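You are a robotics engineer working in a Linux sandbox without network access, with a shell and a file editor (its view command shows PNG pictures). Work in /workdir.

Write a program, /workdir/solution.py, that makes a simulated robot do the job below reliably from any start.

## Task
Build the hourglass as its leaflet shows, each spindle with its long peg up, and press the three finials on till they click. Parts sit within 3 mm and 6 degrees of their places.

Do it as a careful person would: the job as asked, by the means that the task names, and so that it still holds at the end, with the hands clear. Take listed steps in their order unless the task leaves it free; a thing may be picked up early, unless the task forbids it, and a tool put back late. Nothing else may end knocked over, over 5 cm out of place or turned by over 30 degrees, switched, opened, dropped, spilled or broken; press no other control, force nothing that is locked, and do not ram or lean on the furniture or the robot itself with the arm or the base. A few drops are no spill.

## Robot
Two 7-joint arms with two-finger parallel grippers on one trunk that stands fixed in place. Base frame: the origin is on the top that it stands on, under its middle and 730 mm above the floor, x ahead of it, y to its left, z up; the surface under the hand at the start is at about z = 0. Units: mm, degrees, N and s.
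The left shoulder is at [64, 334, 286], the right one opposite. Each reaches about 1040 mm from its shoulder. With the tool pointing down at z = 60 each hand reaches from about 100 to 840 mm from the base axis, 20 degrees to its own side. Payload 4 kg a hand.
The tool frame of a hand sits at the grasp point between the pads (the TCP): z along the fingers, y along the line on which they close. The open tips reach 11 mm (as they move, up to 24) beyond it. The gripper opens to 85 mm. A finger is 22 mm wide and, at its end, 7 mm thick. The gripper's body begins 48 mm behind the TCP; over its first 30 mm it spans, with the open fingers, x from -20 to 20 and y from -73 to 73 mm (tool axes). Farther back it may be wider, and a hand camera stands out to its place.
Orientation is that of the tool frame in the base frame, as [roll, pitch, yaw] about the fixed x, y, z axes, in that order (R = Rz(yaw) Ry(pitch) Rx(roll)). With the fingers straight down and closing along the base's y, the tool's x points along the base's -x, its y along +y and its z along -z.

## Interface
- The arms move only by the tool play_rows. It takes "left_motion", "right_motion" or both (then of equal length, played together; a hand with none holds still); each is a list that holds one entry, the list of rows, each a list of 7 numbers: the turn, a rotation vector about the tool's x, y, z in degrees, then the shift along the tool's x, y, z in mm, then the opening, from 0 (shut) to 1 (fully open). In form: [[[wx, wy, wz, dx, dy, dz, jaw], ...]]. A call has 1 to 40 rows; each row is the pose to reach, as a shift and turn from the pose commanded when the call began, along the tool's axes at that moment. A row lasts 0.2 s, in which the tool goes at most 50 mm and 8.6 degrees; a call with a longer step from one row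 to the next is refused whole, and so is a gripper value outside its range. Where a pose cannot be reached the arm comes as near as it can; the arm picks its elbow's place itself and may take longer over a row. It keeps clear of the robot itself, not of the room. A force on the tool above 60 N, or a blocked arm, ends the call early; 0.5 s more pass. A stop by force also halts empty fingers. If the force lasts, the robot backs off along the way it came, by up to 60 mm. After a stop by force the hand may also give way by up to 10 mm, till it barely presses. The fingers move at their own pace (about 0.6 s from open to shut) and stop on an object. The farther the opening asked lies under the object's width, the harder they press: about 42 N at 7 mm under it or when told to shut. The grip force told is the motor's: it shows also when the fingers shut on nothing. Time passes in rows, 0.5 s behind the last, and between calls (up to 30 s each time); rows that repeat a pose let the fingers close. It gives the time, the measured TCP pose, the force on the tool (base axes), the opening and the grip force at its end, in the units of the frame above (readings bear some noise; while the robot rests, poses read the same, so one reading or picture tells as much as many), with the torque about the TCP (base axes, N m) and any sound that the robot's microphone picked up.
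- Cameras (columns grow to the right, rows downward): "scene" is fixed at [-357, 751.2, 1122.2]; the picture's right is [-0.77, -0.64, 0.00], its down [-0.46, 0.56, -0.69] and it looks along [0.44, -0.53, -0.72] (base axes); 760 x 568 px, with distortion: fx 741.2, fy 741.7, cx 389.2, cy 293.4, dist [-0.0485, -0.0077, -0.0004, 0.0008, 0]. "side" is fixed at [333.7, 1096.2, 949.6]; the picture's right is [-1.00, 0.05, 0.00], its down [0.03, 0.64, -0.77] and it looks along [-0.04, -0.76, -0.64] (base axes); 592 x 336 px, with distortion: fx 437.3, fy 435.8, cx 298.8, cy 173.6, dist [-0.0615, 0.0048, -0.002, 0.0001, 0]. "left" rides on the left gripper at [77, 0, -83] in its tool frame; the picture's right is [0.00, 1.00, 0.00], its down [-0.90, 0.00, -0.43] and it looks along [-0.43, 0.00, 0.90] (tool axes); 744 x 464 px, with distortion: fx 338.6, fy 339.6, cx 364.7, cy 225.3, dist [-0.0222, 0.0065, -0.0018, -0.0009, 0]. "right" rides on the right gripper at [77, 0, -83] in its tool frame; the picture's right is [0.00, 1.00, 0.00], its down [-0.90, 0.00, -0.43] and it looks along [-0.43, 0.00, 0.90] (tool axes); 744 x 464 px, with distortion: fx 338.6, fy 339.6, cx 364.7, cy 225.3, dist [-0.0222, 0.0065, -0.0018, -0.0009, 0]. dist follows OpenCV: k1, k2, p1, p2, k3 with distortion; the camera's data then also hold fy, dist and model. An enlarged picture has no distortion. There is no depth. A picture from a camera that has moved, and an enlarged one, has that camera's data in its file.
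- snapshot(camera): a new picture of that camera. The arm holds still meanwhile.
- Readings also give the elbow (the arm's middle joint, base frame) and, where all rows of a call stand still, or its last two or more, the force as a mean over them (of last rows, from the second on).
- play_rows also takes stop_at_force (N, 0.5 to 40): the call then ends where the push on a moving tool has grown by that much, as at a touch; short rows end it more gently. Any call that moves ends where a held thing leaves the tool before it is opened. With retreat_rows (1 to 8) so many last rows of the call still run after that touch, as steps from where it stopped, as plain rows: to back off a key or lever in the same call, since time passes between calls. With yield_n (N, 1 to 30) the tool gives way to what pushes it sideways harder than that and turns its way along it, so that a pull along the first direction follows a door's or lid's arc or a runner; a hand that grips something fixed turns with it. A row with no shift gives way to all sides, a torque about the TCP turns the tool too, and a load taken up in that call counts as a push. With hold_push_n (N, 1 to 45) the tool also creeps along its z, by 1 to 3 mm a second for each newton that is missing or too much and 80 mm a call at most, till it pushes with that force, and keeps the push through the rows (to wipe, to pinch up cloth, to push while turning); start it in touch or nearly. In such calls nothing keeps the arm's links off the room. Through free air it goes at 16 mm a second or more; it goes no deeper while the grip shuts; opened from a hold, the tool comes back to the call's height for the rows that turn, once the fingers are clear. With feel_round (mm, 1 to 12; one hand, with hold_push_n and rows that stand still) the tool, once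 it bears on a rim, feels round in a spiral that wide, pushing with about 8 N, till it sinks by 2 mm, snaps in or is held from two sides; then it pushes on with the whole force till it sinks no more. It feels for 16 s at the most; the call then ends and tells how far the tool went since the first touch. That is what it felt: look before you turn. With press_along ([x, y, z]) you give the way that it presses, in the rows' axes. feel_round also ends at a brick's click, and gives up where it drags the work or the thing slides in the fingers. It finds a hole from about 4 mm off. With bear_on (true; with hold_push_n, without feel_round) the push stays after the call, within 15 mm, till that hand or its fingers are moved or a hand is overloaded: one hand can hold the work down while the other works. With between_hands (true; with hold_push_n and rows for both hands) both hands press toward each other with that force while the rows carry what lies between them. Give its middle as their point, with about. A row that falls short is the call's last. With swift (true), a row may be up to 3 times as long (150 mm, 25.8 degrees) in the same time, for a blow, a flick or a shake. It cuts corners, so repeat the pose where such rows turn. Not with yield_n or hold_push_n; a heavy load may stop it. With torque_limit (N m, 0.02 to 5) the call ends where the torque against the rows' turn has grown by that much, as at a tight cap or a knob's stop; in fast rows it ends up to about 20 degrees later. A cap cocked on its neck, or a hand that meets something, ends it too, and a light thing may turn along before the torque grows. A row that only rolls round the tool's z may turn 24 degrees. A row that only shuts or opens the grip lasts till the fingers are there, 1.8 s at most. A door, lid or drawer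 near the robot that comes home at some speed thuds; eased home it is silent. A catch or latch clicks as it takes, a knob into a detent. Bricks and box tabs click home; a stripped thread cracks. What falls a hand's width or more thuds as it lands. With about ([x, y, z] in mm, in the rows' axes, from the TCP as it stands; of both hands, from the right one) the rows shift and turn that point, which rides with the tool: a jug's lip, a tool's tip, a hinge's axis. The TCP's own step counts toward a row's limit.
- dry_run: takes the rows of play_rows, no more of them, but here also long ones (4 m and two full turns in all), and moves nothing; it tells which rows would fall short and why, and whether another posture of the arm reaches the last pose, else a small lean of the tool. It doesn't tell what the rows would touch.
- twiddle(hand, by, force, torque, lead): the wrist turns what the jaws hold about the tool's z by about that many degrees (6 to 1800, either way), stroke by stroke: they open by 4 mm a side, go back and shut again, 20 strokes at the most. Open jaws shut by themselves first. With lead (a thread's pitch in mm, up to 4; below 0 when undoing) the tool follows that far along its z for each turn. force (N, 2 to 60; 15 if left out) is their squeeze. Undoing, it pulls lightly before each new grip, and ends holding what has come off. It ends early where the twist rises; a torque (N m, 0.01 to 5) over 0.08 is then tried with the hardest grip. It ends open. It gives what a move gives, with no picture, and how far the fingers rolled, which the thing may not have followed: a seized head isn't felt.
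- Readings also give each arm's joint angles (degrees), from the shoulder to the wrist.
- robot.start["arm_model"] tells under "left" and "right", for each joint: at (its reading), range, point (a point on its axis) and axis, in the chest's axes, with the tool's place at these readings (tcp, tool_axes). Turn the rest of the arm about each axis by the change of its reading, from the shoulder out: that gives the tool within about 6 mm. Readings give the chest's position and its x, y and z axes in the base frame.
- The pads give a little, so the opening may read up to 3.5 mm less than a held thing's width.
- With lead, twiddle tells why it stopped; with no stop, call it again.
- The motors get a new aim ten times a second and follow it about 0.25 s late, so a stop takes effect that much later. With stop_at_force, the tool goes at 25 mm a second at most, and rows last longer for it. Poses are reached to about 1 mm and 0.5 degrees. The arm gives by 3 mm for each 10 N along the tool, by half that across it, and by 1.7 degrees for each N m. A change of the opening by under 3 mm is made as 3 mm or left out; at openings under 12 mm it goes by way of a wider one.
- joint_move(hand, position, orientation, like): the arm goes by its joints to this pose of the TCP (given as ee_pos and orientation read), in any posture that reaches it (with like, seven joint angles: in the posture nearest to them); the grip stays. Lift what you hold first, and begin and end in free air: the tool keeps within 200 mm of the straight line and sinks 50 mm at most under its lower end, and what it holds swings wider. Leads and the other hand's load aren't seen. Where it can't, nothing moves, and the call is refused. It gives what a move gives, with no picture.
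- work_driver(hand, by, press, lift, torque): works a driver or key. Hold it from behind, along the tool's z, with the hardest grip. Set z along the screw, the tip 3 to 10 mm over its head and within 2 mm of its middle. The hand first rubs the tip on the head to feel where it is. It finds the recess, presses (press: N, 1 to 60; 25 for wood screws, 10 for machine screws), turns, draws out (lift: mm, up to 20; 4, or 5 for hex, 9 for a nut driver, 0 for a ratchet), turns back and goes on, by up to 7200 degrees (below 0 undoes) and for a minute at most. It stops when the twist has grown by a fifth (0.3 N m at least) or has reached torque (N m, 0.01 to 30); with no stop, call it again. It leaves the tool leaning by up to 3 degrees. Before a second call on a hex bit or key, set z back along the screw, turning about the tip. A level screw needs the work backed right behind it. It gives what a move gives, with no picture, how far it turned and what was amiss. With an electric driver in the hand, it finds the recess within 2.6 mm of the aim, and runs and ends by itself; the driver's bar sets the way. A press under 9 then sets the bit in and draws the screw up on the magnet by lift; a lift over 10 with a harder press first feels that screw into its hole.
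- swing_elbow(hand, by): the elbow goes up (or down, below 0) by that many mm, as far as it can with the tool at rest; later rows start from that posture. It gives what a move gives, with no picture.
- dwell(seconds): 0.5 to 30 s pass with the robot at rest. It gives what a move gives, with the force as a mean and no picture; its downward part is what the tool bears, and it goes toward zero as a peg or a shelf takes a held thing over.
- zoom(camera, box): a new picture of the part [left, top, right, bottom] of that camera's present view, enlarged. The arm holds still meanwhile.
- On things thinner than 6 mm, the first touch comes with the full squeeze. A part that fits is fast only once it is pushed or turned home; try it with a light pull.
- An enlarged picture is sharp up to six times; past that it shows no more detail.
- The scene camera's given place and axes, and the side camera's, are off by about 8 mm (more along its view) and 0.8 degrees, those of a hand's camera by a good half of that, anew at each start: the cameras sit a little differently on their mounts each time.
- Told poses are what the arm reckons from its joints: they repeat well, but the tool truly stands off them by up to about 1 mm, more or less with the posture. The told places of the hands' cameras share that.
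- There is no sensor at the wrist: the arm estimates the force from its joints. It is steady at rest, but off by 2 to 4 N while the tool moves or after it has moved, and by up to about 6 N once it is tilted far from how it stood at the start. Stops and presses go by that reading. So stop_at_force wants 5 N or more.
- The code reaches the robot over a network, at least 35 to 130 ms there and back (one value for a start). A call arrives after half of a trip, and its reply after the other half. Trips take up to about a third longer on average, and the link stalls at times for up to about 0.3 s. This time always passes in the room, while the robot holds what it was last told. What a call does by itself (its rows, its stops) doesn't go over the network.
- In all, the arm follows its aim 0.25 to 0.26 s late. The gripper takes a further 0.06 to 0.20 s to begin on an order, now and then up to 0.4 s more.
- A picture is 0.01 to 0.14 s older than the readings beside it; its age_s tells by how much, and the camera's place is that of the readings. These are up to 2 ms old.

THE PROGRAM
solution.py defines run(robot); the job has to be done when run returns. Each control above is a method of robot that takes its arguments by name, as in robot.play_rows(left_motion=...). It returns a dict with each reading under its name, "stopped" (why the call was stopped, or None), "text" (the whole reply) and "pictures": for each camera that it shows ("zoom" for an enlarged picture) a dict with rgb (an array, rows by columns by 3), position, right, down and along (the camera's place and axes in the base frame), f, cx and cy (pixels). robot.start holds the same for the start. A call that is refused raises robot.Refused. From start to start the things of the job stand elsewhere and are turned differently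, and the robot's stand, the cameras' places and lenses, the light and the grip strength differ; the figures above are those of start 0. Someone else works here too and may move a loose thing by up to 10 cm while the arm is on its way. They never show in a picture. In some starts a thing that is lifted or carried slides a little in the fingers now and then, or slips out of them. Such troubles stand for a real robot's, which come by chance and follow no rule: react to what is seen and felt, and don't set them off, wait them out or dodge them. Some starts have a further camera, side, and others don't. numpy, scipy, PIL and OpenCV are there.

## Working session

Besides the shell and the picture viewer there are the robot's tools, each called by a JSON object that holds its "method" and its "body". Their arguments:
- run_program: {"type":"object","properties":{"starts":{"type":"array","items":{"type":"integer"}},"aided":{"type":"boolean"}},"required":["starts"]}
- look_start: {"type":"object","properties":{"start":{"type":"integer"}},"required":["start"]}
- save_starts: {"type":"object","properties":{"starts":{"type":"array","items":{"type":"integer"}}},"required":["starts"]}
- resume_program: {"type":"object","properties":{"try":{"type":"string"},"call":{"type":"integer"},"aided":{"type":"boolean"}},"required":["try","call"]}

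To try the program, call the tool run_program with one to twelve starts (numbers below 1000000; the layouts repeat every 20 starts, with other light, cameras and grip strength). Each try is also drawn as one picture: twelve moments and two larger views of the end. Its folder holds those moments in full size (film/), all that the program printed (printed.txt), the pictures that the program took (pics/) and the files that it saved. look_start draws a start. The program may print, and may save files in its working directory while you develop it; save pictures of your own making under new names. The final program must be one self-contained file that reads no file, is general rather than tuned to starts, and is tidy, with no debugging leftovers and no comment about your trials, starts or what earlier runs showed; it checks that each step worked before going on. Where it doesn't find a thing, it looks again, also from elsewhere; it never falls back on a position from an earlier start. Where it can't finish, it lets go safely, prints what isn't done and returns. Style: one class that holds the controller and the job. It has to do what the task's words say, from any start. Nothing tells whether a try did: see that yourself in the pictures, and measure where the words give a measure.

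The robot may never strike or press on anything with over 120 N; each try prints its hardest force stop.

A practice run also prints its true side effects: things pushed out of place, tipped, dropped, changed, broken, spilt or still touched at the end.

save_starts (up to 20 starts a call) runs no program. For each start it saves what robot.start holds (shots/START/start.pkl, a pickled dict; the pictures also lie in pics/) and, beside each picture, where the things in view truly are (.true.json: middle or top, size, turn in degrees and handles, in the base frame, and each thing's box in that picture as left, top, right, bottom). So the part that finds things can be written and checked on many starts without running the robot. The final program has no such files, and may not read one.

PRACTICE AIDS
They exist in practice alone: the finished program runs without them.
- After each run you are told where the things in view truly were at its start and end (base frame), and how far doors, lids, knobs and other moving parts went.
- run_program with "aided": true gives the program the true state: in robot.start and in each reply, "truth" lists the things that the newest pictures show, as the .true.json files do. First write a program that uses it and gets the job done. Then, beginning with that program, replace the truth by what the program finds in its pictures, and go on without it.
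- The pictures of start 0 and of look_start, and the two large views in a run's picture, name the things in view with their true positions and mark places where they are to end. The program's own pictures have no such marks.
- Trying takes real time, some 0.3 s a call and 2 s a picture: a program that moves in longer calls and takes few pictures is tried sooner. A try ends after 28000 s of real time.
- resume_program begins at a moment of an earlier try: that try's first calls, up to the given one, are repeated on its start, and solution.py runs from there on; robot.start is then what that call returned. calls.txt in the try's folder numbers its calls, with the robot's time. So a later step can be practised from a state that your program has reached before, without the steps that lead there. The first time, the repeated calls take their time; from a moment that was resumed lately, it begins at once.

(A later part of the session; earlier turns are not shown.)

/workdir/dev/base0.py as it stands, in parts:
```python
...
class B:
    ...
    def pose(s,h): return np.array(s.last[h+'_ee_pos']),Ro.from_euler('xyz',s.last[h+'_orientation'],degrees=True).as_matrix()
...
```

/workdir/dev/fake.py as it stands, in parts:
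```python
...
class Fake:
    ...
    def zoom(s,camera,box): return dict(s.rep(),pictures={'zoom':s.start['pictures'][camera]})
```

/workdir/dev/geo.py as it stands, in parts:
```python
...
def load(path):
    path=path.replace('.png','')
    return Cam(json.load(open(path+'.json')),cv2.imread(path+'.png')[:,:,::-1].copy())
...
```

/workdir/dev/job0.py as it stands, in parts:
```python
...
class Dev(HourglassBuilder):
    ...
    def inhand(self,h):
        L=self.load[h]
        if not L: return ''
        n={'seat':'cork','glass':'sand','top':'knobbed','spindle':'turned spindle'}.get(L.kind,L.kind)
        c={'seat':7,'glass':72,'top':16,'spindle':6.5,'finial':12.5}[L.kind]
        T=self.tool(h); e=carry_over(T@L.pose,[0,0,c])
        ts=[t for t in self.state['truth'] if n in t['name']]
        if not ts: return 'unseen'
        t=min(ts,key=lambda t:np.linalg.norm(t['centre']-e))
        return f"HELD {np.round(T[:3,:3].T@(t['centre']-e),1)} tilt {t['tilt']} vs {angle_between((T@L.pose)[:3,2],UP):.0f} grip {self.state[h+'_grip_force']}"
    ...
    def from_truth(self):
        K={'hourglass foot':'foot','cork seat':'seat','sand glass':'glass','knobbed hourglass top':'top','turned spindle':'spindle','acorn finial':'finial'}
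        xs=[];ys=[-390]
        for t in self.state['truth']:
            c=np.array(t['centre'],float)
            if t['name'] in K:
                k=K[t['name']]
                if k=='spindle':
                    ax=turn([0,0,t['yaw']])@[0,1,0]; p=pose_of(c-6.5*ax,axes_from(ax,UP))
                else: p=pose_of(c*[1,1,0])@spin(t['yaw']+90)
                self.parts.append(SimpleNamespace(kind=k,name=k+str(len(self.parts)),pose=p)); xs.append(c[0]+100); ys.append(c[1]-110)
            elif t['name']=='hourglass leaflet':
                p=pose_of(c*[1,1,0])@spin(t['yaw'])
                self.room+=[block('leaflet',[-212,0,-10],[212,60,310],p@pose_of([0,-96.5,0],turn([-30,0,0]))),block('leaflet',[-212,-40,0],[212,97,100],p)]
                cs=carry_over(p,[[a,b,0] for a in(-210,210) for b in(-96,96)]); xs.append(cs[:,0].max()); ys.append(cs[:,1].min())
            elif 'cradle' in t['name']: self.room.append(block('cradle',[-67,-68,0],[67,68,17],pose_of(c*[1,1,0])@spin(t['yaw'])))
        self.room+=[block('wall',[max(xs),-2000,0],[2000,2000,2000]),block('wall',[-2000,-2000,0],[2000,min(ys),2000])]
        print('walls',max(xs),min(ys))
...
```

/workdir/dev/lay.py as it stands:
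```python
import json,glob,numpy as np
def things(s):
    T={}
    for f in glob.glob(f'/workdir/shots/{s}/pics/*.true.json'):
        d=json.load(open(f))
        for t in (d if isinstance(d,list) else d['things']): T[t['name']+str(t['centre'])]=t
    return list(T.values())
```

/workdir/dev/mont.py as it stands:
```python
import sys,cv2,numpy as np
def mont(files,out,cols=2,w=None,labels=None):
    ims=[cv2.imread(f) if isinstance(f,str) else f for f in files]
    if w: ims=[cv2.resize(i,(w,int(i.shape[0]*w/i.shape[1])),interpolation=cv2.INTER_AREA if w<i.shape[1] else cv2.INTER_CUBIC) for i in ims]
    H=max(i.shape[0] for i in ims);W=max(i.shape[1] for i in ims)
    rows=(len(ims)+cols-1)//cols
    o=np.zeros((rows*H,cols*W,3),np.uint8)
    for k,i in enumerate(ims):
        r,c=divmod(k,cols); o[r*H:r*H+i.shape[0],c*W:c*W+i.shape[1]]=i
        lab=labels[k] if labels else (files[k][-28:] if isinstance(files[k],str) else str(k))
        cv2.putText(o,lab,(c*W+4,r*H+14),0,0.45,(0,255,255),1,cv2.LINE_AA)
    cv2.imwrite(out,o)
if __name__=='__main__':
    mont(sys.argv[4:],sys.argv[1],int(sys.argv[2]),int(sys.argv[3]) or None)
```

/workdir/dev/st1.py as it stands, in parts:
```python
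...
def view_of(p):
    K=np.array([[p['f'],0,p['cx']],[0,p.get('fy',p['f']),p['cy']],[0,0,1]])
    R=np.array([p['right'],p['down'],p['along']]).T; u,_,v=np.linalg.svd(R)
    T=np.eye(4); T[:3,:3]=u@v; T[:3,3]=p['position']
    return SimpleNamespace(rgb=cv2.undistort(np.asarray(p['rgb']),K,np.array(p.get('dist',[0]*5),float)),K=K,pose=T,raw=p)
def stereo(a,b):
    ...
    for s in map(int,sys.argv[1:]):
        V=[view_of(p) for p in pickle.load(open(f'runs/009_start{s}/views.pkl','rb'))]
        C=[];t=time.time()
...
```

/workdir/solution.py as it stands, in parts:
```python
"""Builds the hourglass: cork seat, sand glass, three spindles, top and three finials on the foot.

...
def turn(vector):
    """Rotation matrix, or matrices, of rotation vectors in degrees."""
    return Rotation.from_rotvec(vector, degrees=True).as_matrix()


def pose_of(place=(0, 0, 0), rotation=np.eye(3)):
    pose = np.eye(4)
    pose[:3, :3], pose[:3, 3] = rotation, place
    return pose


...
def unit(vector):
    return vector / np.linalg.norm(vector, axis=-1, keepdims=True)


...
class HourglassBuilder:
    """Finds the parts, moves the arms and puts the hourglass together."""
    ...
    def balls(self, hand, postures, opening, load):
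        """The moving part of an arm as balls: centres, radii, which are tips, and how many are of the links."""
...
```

View /workdir/v/a.png

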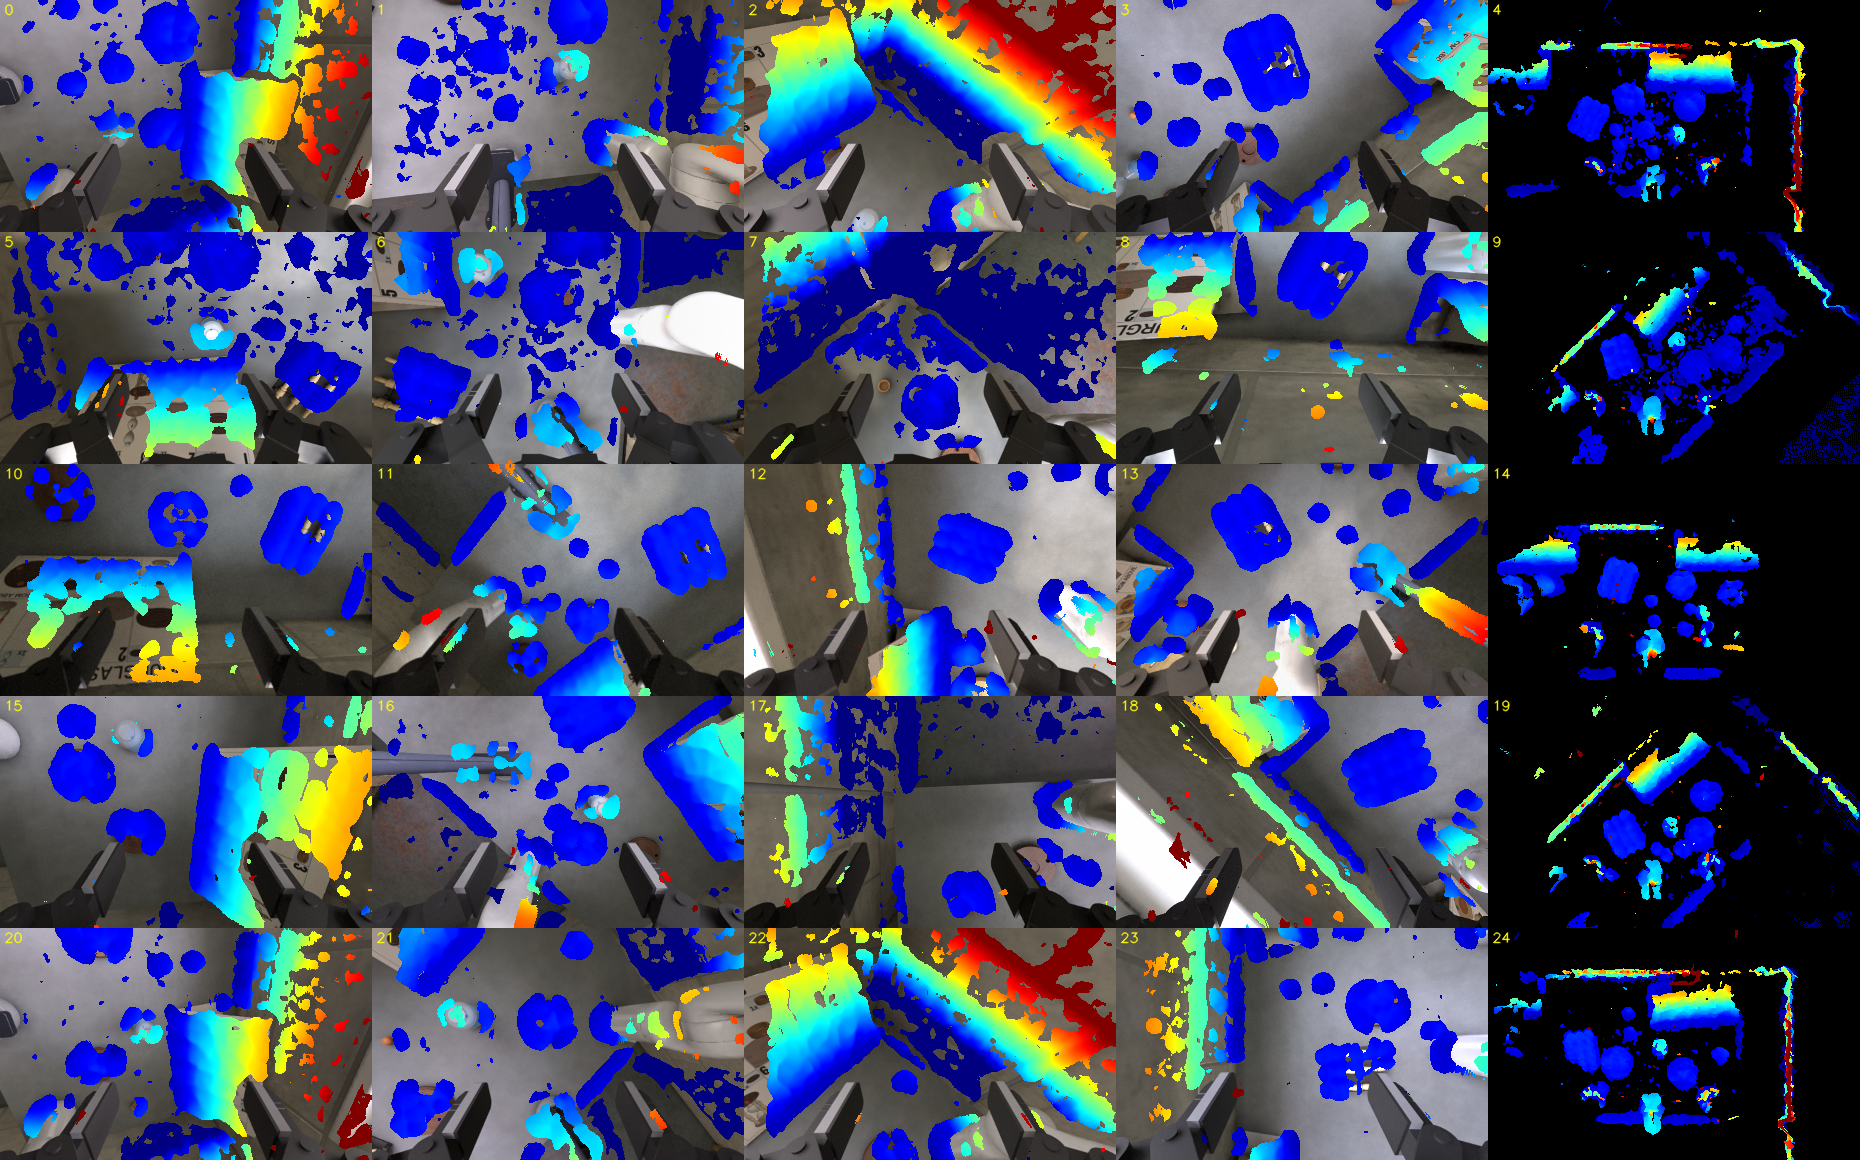

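```bash
cd /workdir; cat > dev/st2.py <<'E'
from st1 import *
import solution as S
im=np.zeros((700,600,3),np.uint8); ims=[]
for s in (2,5,6,8,9,10,12,16,14,3,11,15):
    V=[view_of(p) for p in pickle.load(open(f'runs/009_start{s}/views.pkl','rb'))]
    C=np.concatenate([stereo(a,b)[0] for a,b in zip(V[::2],V[1::2])]); np.save(f'/tmp/c{s}.npy',C)
    Q=C[(C[:,2]>40)&(C[:,2]<330)]; Q=np.unique(np.round(Q/10),axis=0)*10
    res=[]
    for lo,hi in((-20,70),(-110,-20)):
        best=(-1e9,)
        for a in range(lo,hi):
            d=Q[:,:2]@[np.cos(np.radians(a)),np.sin(np.radians(a))]
            h=np.histogram(d,np.arange(350,1500,5))[0]; c=np.convolve(h,np.ones(4),'same'); bey=np.r_[np.cumsum(h[::-1])[::-1][6:],np.zeros(6)]
            sc=c-2*bey; k=sc.argmax(); best=max(best,(sc[k],a,350+5*k,c[k]))
        res.append(best)
    print(s,res)
    a,d0=res[0][1:3]; d=C[:,:2]@[np.cos(np.radians(a)),np.sin(np.radians(a))]-d0
    u=(d+400).astype(int); v=(650-C[:,2]).astype(int); ok=(u>=0)&(u<600)&(v>=0)&(v<700)
    np.add.at(im,(v[ok],u[ok]),np.uint8(0)); im[v[ok],u[ok]]=np.minimum(im[v[ok],u[ok]].astype(int)+80,255)
for z in range(0,650,100): cv2.putText(im,str(z),(560,650-z),0,.4,(0,255,0))
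for x in range(-400,200,50): cv2.line(im,(x+400,680),(x+400,700),(0,255,0)); cv2.putText(im,str(x),(x+400,678),0,.35,(0,255,0))
cv2.imwrite('v/a.png',im)
E
cd /workdir; PYTHONPATH=dev python dev/st2.py | sed 's/np.float64//g;s/np.int64//g'
```

```text
Traceback (most recent call last):
  File "/workdir/dev/st2.py", line 1, in <module>
    from st1 import *
  File "/workdir/dev/st1.py", line 2, in <module>
    import pickle,cv2,numpy as np,time
ModuleNotFoundError: No module named 'cv2'
```

View /workdir/v/a.png

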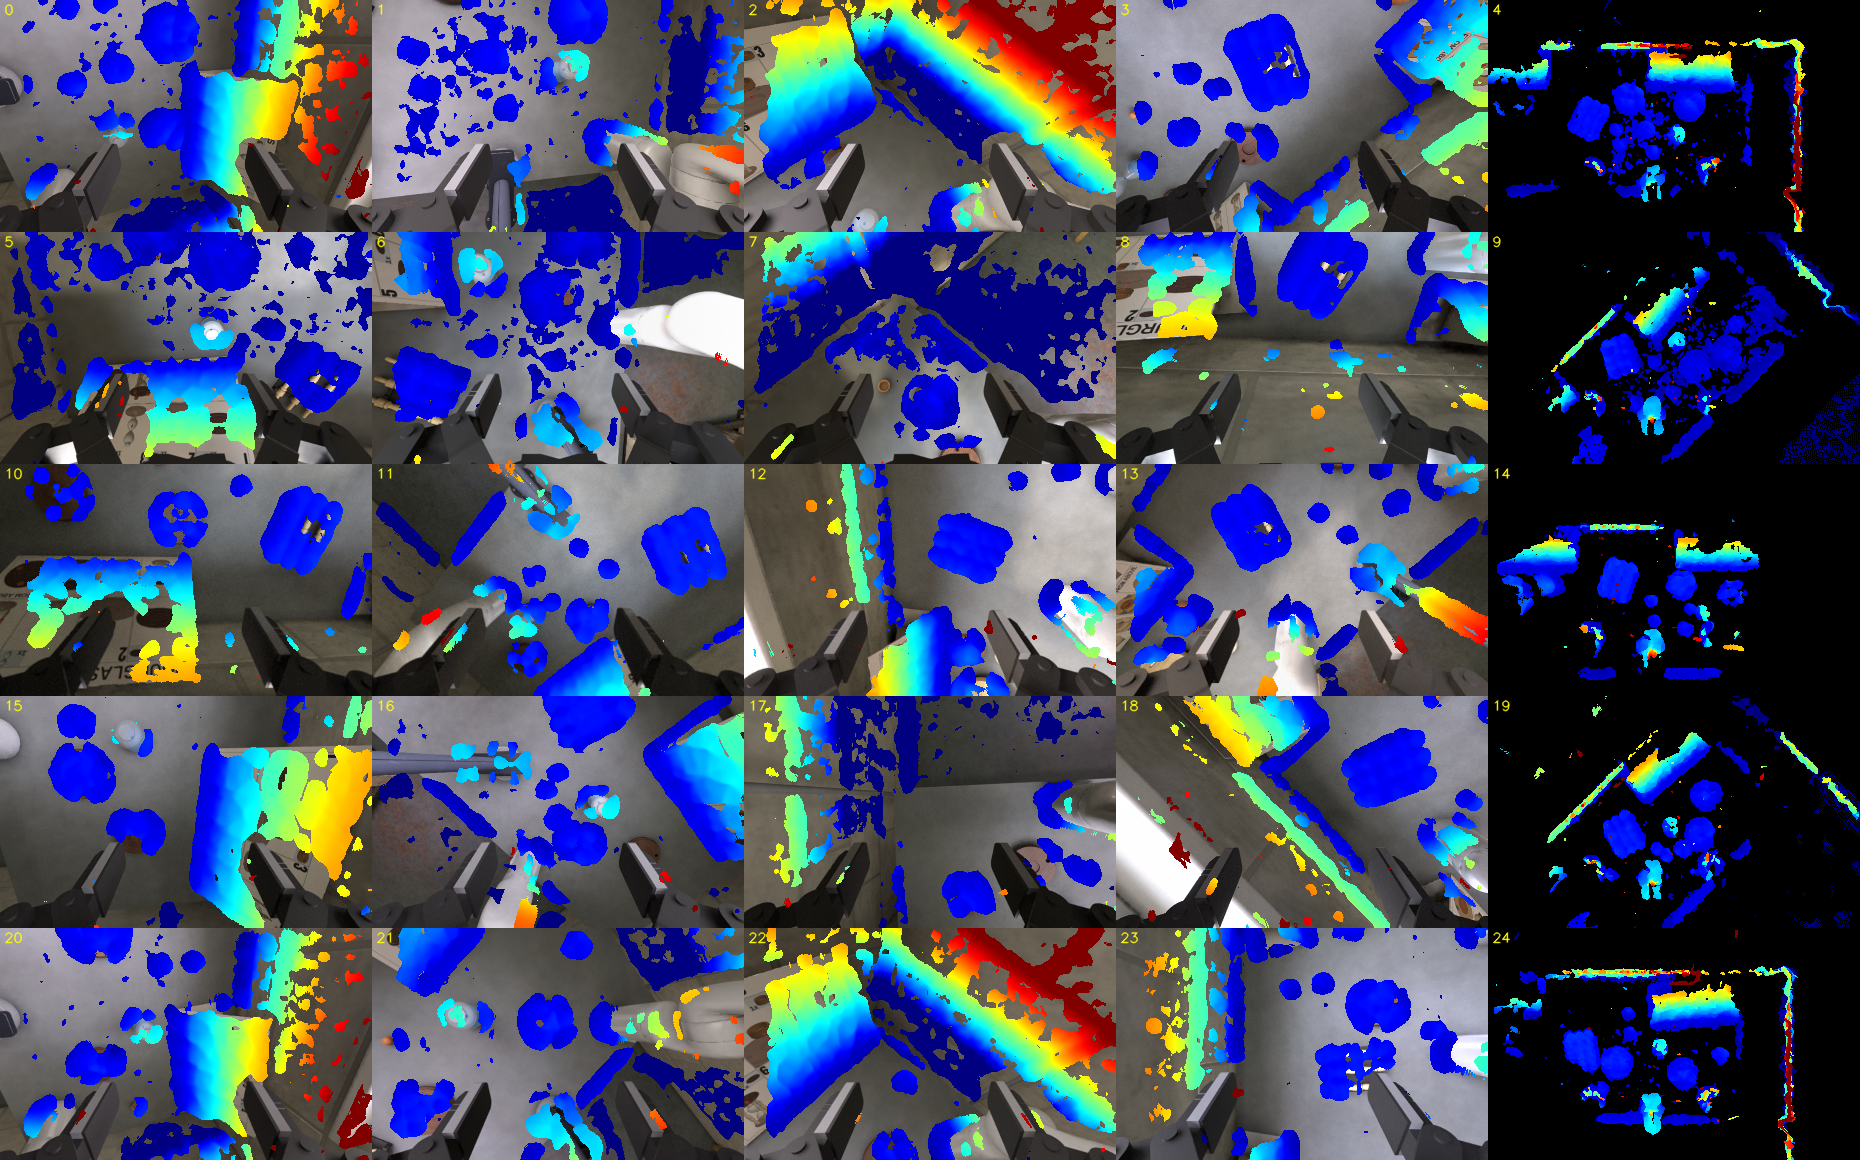

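```bash
cd /workdir; python dev/st2.py | sed 's/np.float64//g;s/np.int64//g' && cp v/a.png v/b.png
```

```text
2 [((1299.0), 0, (755), (1317.0)), ((2813.0), -90, (805), (2853.0))]
5 [((831.0), 0, (755), (831.0)), ((699.0), -91, (645), (713.0))]
6 [((1411.0), 0, (755), (1423.0)), ((2133.0), -90, (755), (2261.0))]
8 [((464.0), 45, (550), (526.0)), ((482.0), -45, (1155), (482.0))]
9 [((203.0), 0, (645), (223.0)), ((78.0), -52, (755), (98.0))]
10 [((404.0), 45, (550), (630.0)), ((643.0), -45, (1055), (643.0))]
12 [((115.0), 5, (690), (145.0)), ((48.0), -45, (1140), (62.0))]
16 [((287.0), 1, (660), (349.0)), ((85.0), -34, (715), (113.0))]
14 [((343.0), 0, (745), (363.0)), ((101.0), -21, (875), (111.0))]
3 [((674.0), 1, (660), (732.0)), ((850.0), -90, (855), (904.0))]
11 [((545.0), 0, (755), (555.0)), ((266.0), -91, (840), (296.0))]
15 [((1043.0), -1, (695), (1061.0)), ((154.0), -21, (735), (172.0))]
```

View /workdir/v/b.png

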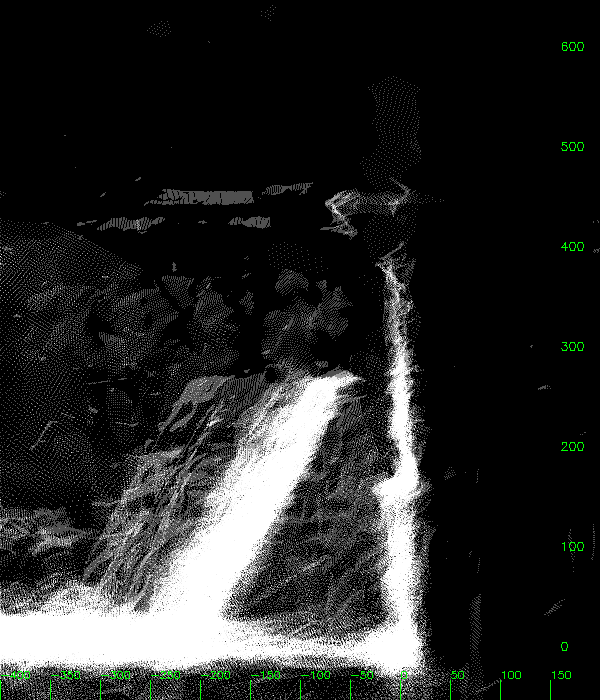

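```bash
cd /workdir; cat > dev/col.py <<'E'
from st1 import *
import solution as S
K={'hourglass foot':('foot',50,22),'cork seat':('seat',17,14),'sand glass':('glass',18,34),'knobbed hourglass top':('top',50,14),'turned spindle':('spindle',5,25),'acorn finial':('finial',8,14),'turned bowl':('bowl',40,40)}
import collections; D=collections.defaultdict(list); ims=[]
for s in (2,5,6,8,9,10,12,16,14,3,11,15):
    V=[view_of(p) for p in pickle.load(open(f'runs/009_start{s}/views.pkl','rb'))]
    for v in V[4::2]:
        L=np.log(cv2.GaussianBlur(v.rgb.astype(np.float32),(0,0),.8)+4)
        F=np.dstack([L[...,0]-L[...,2],L[...,0]-2*L[...,1]+L[...,2],L.mean(2)])
        small=np.clip(F[::4,::4]*[100,100,40]+[128,128,0],0,255).astype(np.uint8)
        bg=(cv2.resize(cv2.medianBlur(small,41),F.shape[1::-1]).astype(np.float32)-[128,128,0])/[100,100,40]
        G=F-bg
        if len(ims)<12 and s in(2,16,10,8): ims.append(np.clip(G[...,0]*200+100,0,255).astype(np.uint8)[...,None].repeat(3,2))
        for t in things(s):
            if t['name'] not in K: continue
            k,r,z=K[t['name']]; P=np.linalg.inv(v.pose)@[*t['centre'][:2],z,1]
            u=v.K@P[:3]/P[2]; R=r*v.K[0,0]/P[2]
            if not(20<u[0]<724 and 20<u[1]<260): continue
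            yy,xx=np.mgrid[:464,:744]; m=np.hypot(xx-u[0],yy-u[1])<R+3
            g=G[m]; key=-g[:,0] if k=='glass' else g[:,0]; g=g[key>=np.quantile(key,.5 if k not in('spindle','finial') else .7)]
            D[k].append(np.median(g,0))
for k,d in D.items(): print(k,len(d),'\n',np.round(np.quantile(d,[0.03,.15,.5,.85,.97],axis=0).T,2))
mont(ims,'v/a.png',4,480)
E
python dev/col.py
```

```text
foot 18 
 [[ 0.16  0.27  0.43  0.55  0.59]
 [ 0.1   0.11  0.13  0.16  0.19]
 [-0.46 -0.38 -0.26 -0.04  0.06]]
seat 21 
 [[ 0.64  0.69  0.73  0.75  0.78]
 [-0.1  -0.1  -0.09 -0.08 -0.07]
 [-0.27 -0.19 -0.15 -0.11 -0.08]]
glass 14 
 [[-0.54 -0.53 -0.4  -0.17 -0.08]
 [-0.02 -0.    0.01  0.03  0.06]
 [-0.1   0.04  0.21  0.36  0.44]]
finial 57 
 [[ 0.7   0.81  0.91  0.97  1.01]
 [-0.05 -0.02  0.01  0.03  0.05]
 [-0.48 -0.32 -0.17 -0.09 -0.06]]
top 12 
 [[ 0.46  0.47  0.57  0.6   0.62]
 [ 0.07  0.09  0.12  0.13  0.15]
 [-0.64 -0.51 -0.39 -0.34 -0.29]]
spindle 55 
 [[ 0.18  0.27  0.34  0.37  0.39]
 [-0.13 -0.12 -0.11 -0.09 -0.08]
 [ 0.03  0.17  0.35  0.51  0.62]]
bowl 1 
 [[ 0.86  0.86  0.86  0.86  0.86]
 [ 0.02  0.02  0.02  0.02  0.02]
 [-0.07 -0.07 -0.07 -0.07 -0.07]]
```

View /workdir/v/a.png

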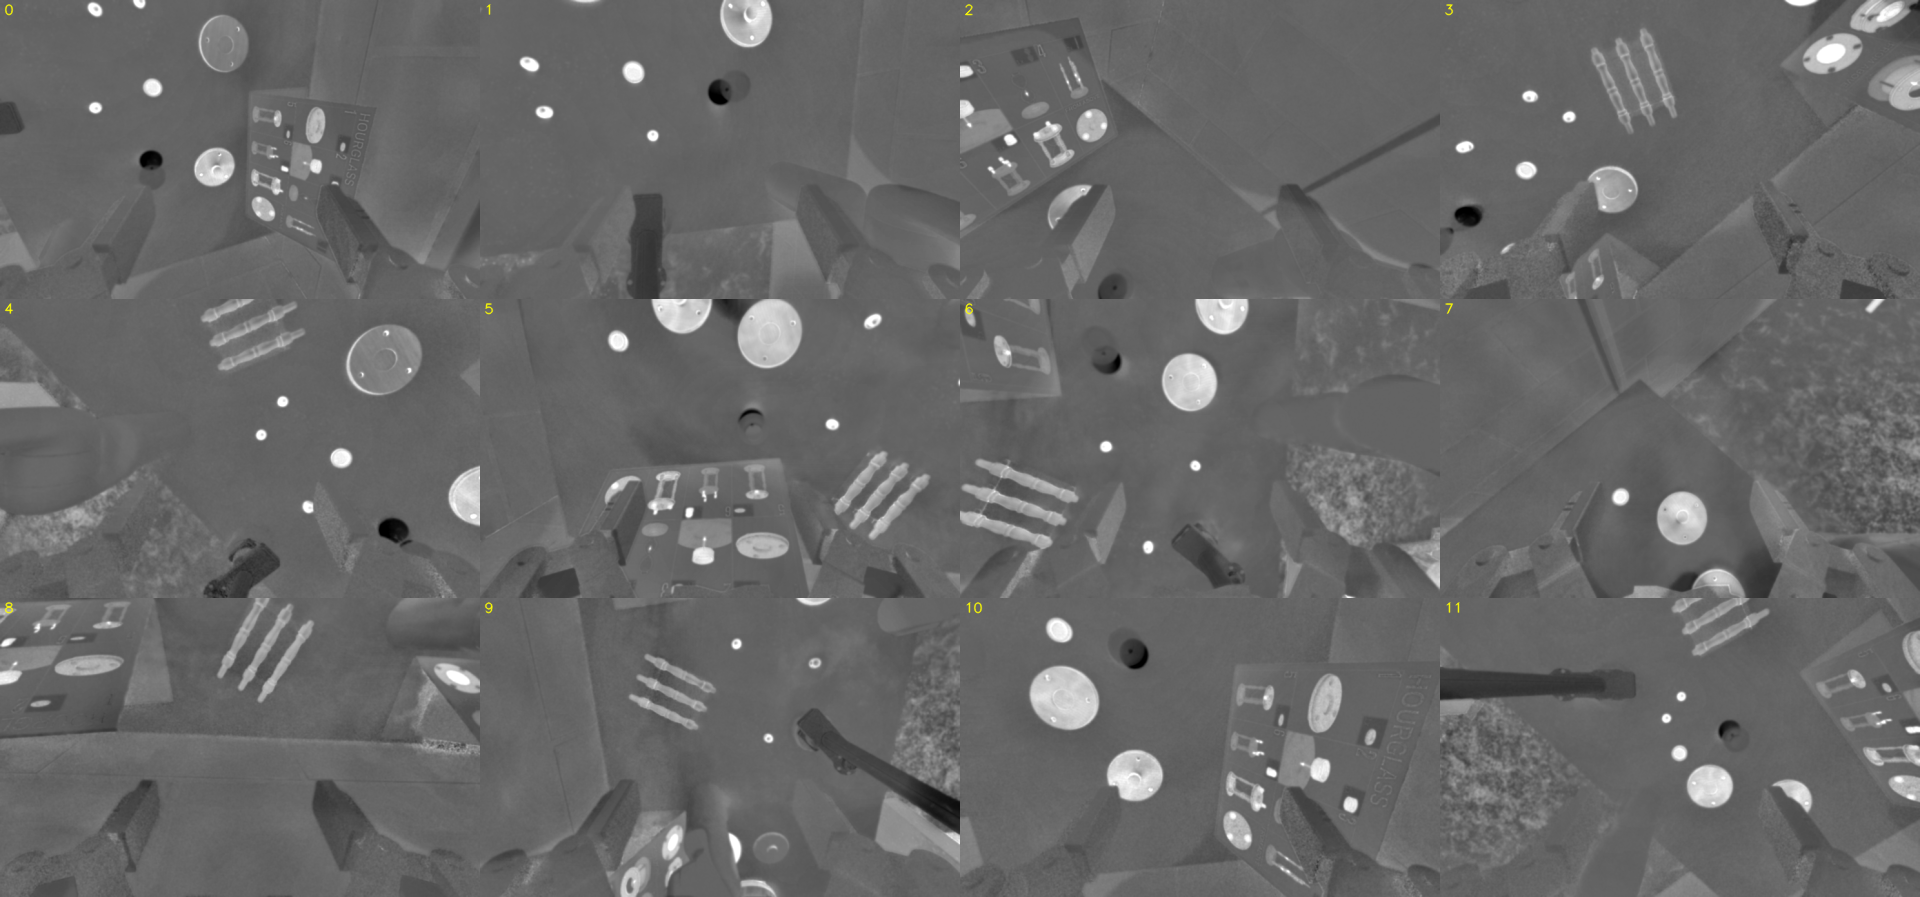

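```bash
cd /workdir; cat > src/20_vision.py <<'E'


# ------------------------------------------------------------------------------------------ pictures

def camera_pose(picture):
    axes = np.array([picture['right'], picture['down'], picture['along']]).T
    return pose_of(picture['position'], Rotation.from_matrix(axes).as_matrix())


def view_of(picture):
    """A picture without distortion, as warmth (red over blue), rosiness (both over green) and lightness."""
    lens = np.array([[picture['f'], 0, picture['cx']], [0, picture.get('fy', picture['f']), picture['cy']], [0, 0, 1]])
    rgb = np.asarray(picture['rgb'], np.float32)
    maps = cv2.initUndistortRectifyMap(lens, np.array(picture.get('dist', [0.0] * 5)), None, lens, rgb.shape[1::-1], 5)
    logs = np.log(np.maximum(cv2.remap(rgb, *maps, cv2.INTER_CUBIC, borderMode=cv2.BORDER_REPLICATE), 0) + 6)
    shades = logs @ np.array([[1, 1, 1 / 3], [0, -2, 1 / 3], [-1, 1, 1 / 3]], np.float32)
    return SimpleNamespace(lens=lens, pose=camera_pose(picture), shades=shades)


def project(view, points):
    seen = (points - view.pose[:3, 3]) @ view.pose[:3, :3] @ view.lens.T
    return seen[..., :2] / np.maximum(seen[..., 2:], 1)


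def rays(view, pixels):
    """Directions in the base frame, one unit deep each."""
    return np.concatenate([pixels, np.ones_like(pixels[..., :1])], -1) @ (view.pose[:3, :3] @ np.linalg.inv(view.lens)).T


def on_level(view, pixels, height):
    along = rays(view, pixels)
    return view.pose[:3, 3] + along * (height - view.pose[2, 3]) / np.minimum(along[..., 2:], -1e-3)


def in_picture(view, pixels):
    return ((pixels > 2) & (pixels < np.array(view.shades.shape[1::-1]) - 3)).all(-1)


def covered_by(view, centres, radii):
    """The pixels that these balls hide."""
    height, width = view.shades.shape[:2]
    along = unit(rays(view, np.dstack(np.meshgrid(np.arange(1.5, width, 4), np.arange(1.5, height, 4)))))
    ranges = np.linalg.norm(centres - view.pose[:3, 3], axis=1)
    out = ranges > radii + 10
    covered = along @ (centres[out] - view.pose[:3, 3]).T > np.sqrt(ranges[out] ** 2 - radii[out] ** 2)
    return cv2.resize(covered.any(2).astype(np.uint8), (width, height), interpolation=cv2.INTER_NEAREST) > 0


def stereo_points(first, second):
    """The points of the room that two views from nearby places agree on."""
    def texture(view):
        light = cv2.GaussianBlur(view.shades[..., 2], (0, 0), 1)
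        return (light - cv2.GaussianBlur(light, (0, 0), 5)) * ~view.blind

    def pooled(values):
        return cv2.GaussianBlur(values, (0, 0), 3)

    fixed, moving, step = texture(first)[::2, ::2], texture(second), np.linalg.inv(second.pose) @ first.pose
    nearness, power, scores = np.linspace(1 / 1600, 1 / 140, 100), pooled(fixed ** 2), []
    for value in nearness:
        warp = second.lens @ (step[:3, :3] + np.outer(step[:3, 3], [0, 0, value])) @ np.linalg.inv(first.lens)
        warped = cv2.warpPerspective(moving, warp * [2, 2, 1], fixed.shape[::-1],
                                     flags=cv2.INTER_LINEAR | cv2.WARP_INVERSE_MAP)
        scores.append(pooled(fixed * warped) / np.sqrt(power * pooled(warped ** 2) + 1e-12))
    scores = np.array(scores)
    peak = scores.argmax(0).clip(1, len(nearness) - 2)
    before, best, after = (np.take_along_axis(scores, peak[None] + side, 0)[0] for side in (-1, 0, 1))
    rival = np.where(np.abs(np.arange(len(nearness))[:, None, None] - peak) > 3, scores, -1).max(0)
    sure = (best > 0.8) & (1 - rival > 3 * (1 - best) + 0.05) & ~first.blind[::2, ::2]
    levels = np.where(sure, 16 * (peak + np.clip((before - after) / (2 * (before + after - 2 * best) - 1e-9), -1, 1)), 0)
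    levels = cv2.filterSpeckles(levels.astype(np.int16), 0, 80, 12)[0]
    rows, columns = np.nonzero(levels)
    depths = 1 / np.interp(levels[rows, columns] / 16, np.arange(len(nearness)), nearness)
    return first.pose[:3, 3] + rays(first, 2.0 * np.c_[columns, rows]) * depths[:, None]
E
cat > dev/build.sh <<'E'
#!/bin/bash
cd /workdir; cat src/[1-8]*.py "$@" > solution.py
E
chmod +x dev/build.sh; dev/build.sh
cat > dev/st3.py <<'E'
import sys; sys.path[:0]=['.','dev']
import pickle,time,cv2,numpy as np
from mont import mont; from lay import things; from fake import Fake
import solution as S
from scipy.spatial import cKDTree
W={2:(0,755),5:(0,755),6:(0,755),8:(45,550),9:(0,650),10:(45,550),12:(45,550),16:(0,655),14:(0,750),3:(0,655),11:(0,755),15:(0,695)}
ims=[]
for s in W:
    B=S.HourglassBuilder(Fake(S,s)); V=[]
    for p in pickle.load(open(f'runs/009_start{s}/views.pkl','rb')):
        v=S.view_of(p); bs=[B.balls(h,p['q'][h],85,None) for h in S.HANDS]
        v.balls=np.concatenate([b[0][0] for b in bs]),np.concatenate([b[1] for b in bs]); v.blind=S.covered_by(v,*v.balls); V.append(v)
    C=[];t=time.time();hs=[]
    N=S.turn([[0,0,a] for a in range(-135,136,3)])[:,:2,0]
    for a,b in zip(V[::2],V[1::2]):
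        P=S.stereo_points(a,b); P=np.unique(np.round(P/10),axis=0)*10
        P=P[(np.linalg.norm(P[:,None]-a.balls[0],axis=2)-a.balls[1]).min(1)>30]
        C.append(P); Q=np.unique(np.concatenate(C),axis=0); Q=Q[(Q[:,2]>-20)&(Q[:,2]<330)]
        h=np.sort(Q[:,:2]@N.T,0)[-20]; hs.append(int(h[(W[s][0]+135)//3]-W[s][1]))
    print(s,round(time.time()-t,1),len(Q),hs)
    C=np.concatenate(C); C=C[np.argsort(C[:,2])]; C=C[C[:,2]>-20]
    im=np.zeros((300,460,3),np.uint8)
    yy,xx=np.mgrid[:300,:460]; G=np.dstack([1050-yy*5,1000-xx*5]); im[((G@N.T)<h).all(2)]=50
    u=((-C[:,1]+1000)/5).astype(int); v=((-C[:,0]+1050)/5).astype(int); ok=(u>=0)&(u<459)&(v>=0)&(v<299)
    for du,dv in((0,0),(1,0),(0,1),(1,1)): im[v[ok]+dv,u[ok]+du]=cv2.applyColorMap(np.where(C[ok,2]>40,np.clip(C[ok,2]*.5+70,0,255),0).astype(np.uint8)[:,None],cv2.COLORMAP_JET)[:,0]
    ims.append(im)
mont(ims,'v/a.png',4,labels=[str(s) for s in W])
E
python dev/st3.py
```

```text
2 6.3 17249 [5, 5, 25, 25, 25, 25, 25]
5 5.7 12445 [15, 15, 15, 15, 15, 25, 25]
6 5.1 15889 [-5, -5, 15, 15, 25, 25, 25]
8 4.8 11241 [-118, -26, -26, -26, -26, 15, 15]
9 1.2 2192 [0, 10]
10 6.0 10229 [-76, -76, 15, 15, 15, 291, 291]
12 4.7 8771 [-12, -12, -12, 892, 892]
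16 5.0 10064 [5, 5, 5, 5, 15, 15]
14 3.6 10224 [10, 10, 10, 10, 20]
3 4.4 11366 [5, 155, 155, 155, 155, 155, 155]
11 4.5 12895 [-5, 15, 15, 15, 25, 25, 25]
15 4.5 12158 [15, 15, 15, 25, 25, 25]
```

View /workdir/v/a.png

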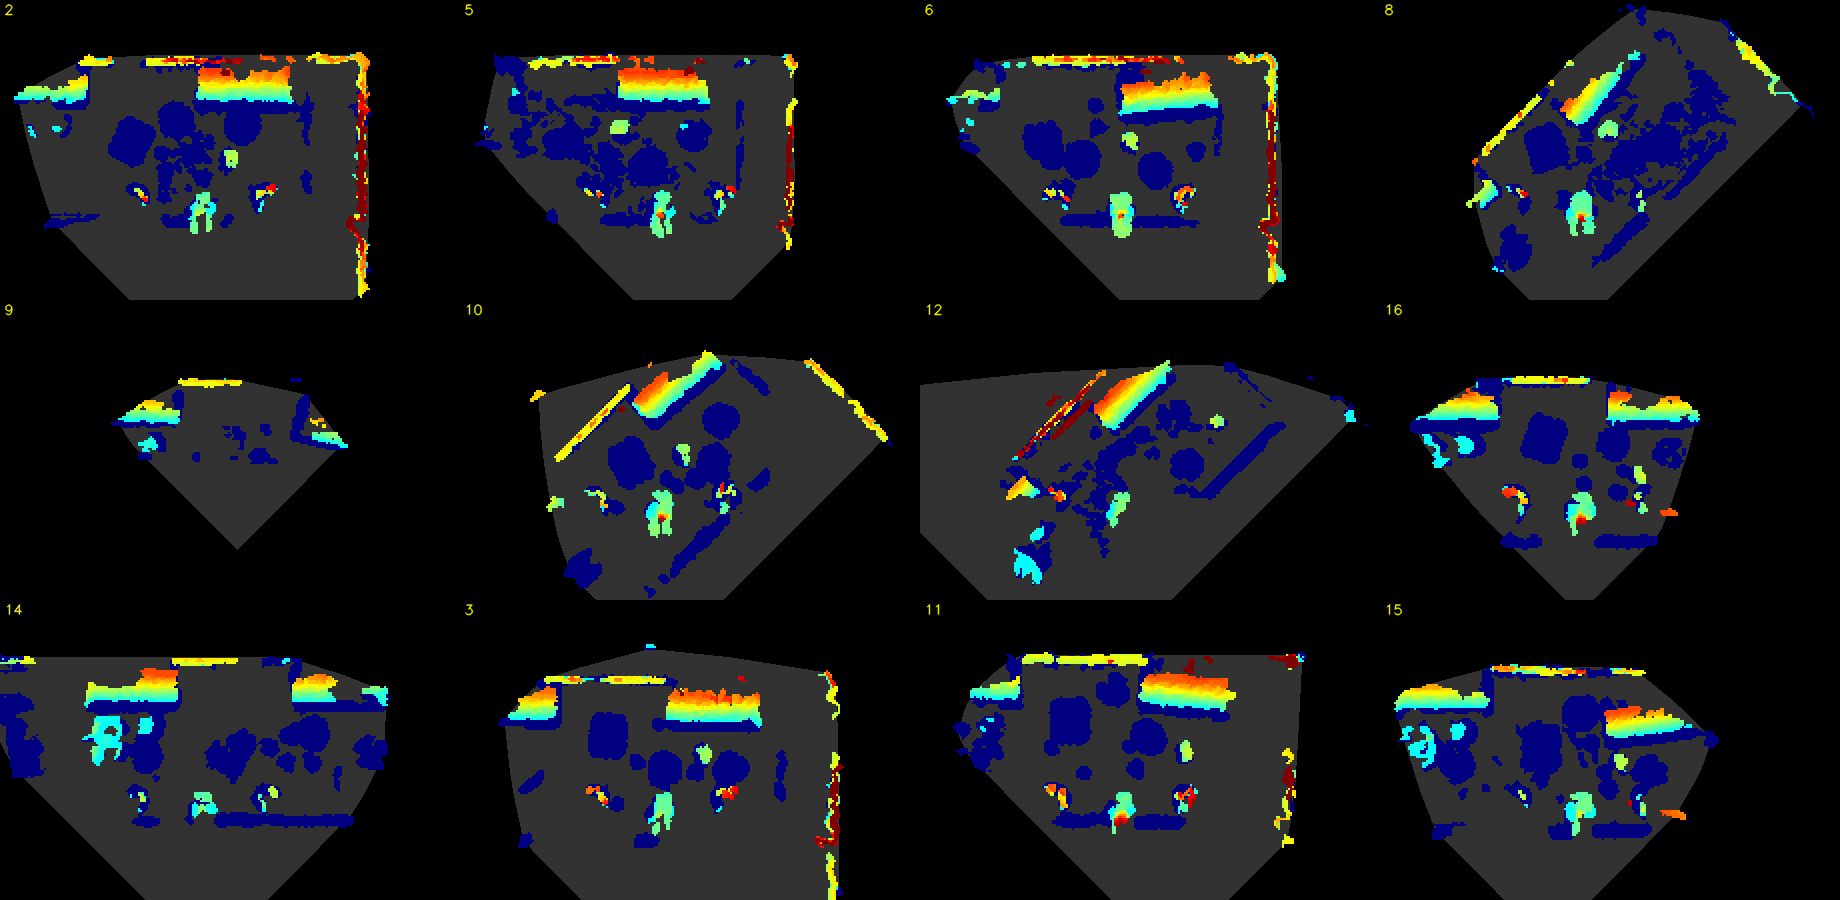

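```bash
cd /workdir; python dev/mont.py v/a.png 5 380 runs/002_start9/pics/*zoom.png runs/003_start0/pics/*zoom.png runs/005_start13/pics/*zoom.png; python -c "
import cv2,glob
print([cv2.imread(f).shape for f in glob.glob('runs/003_start0/pics/*zoom.png')])"; cat runs/003_start0/pics/004_zoom.json
```

```text
[(462, 744, 3), (462, 744, 3), (462, 744, 3), (462, 744, 3), (462, 744, 3), (462, 744, 3), (462, 744, 3)]
{"position": [429.8, 224.7, 250.0], "right": [-0.8458, 0.5334, -0.0006], "down": [0.5334, 0.8458, -0.0003], "along": [0.0002, -0.0005, -1.0], "f": 811.1, "cx": 368.2, "cy": 233.3, "age_s": 0.023}
```

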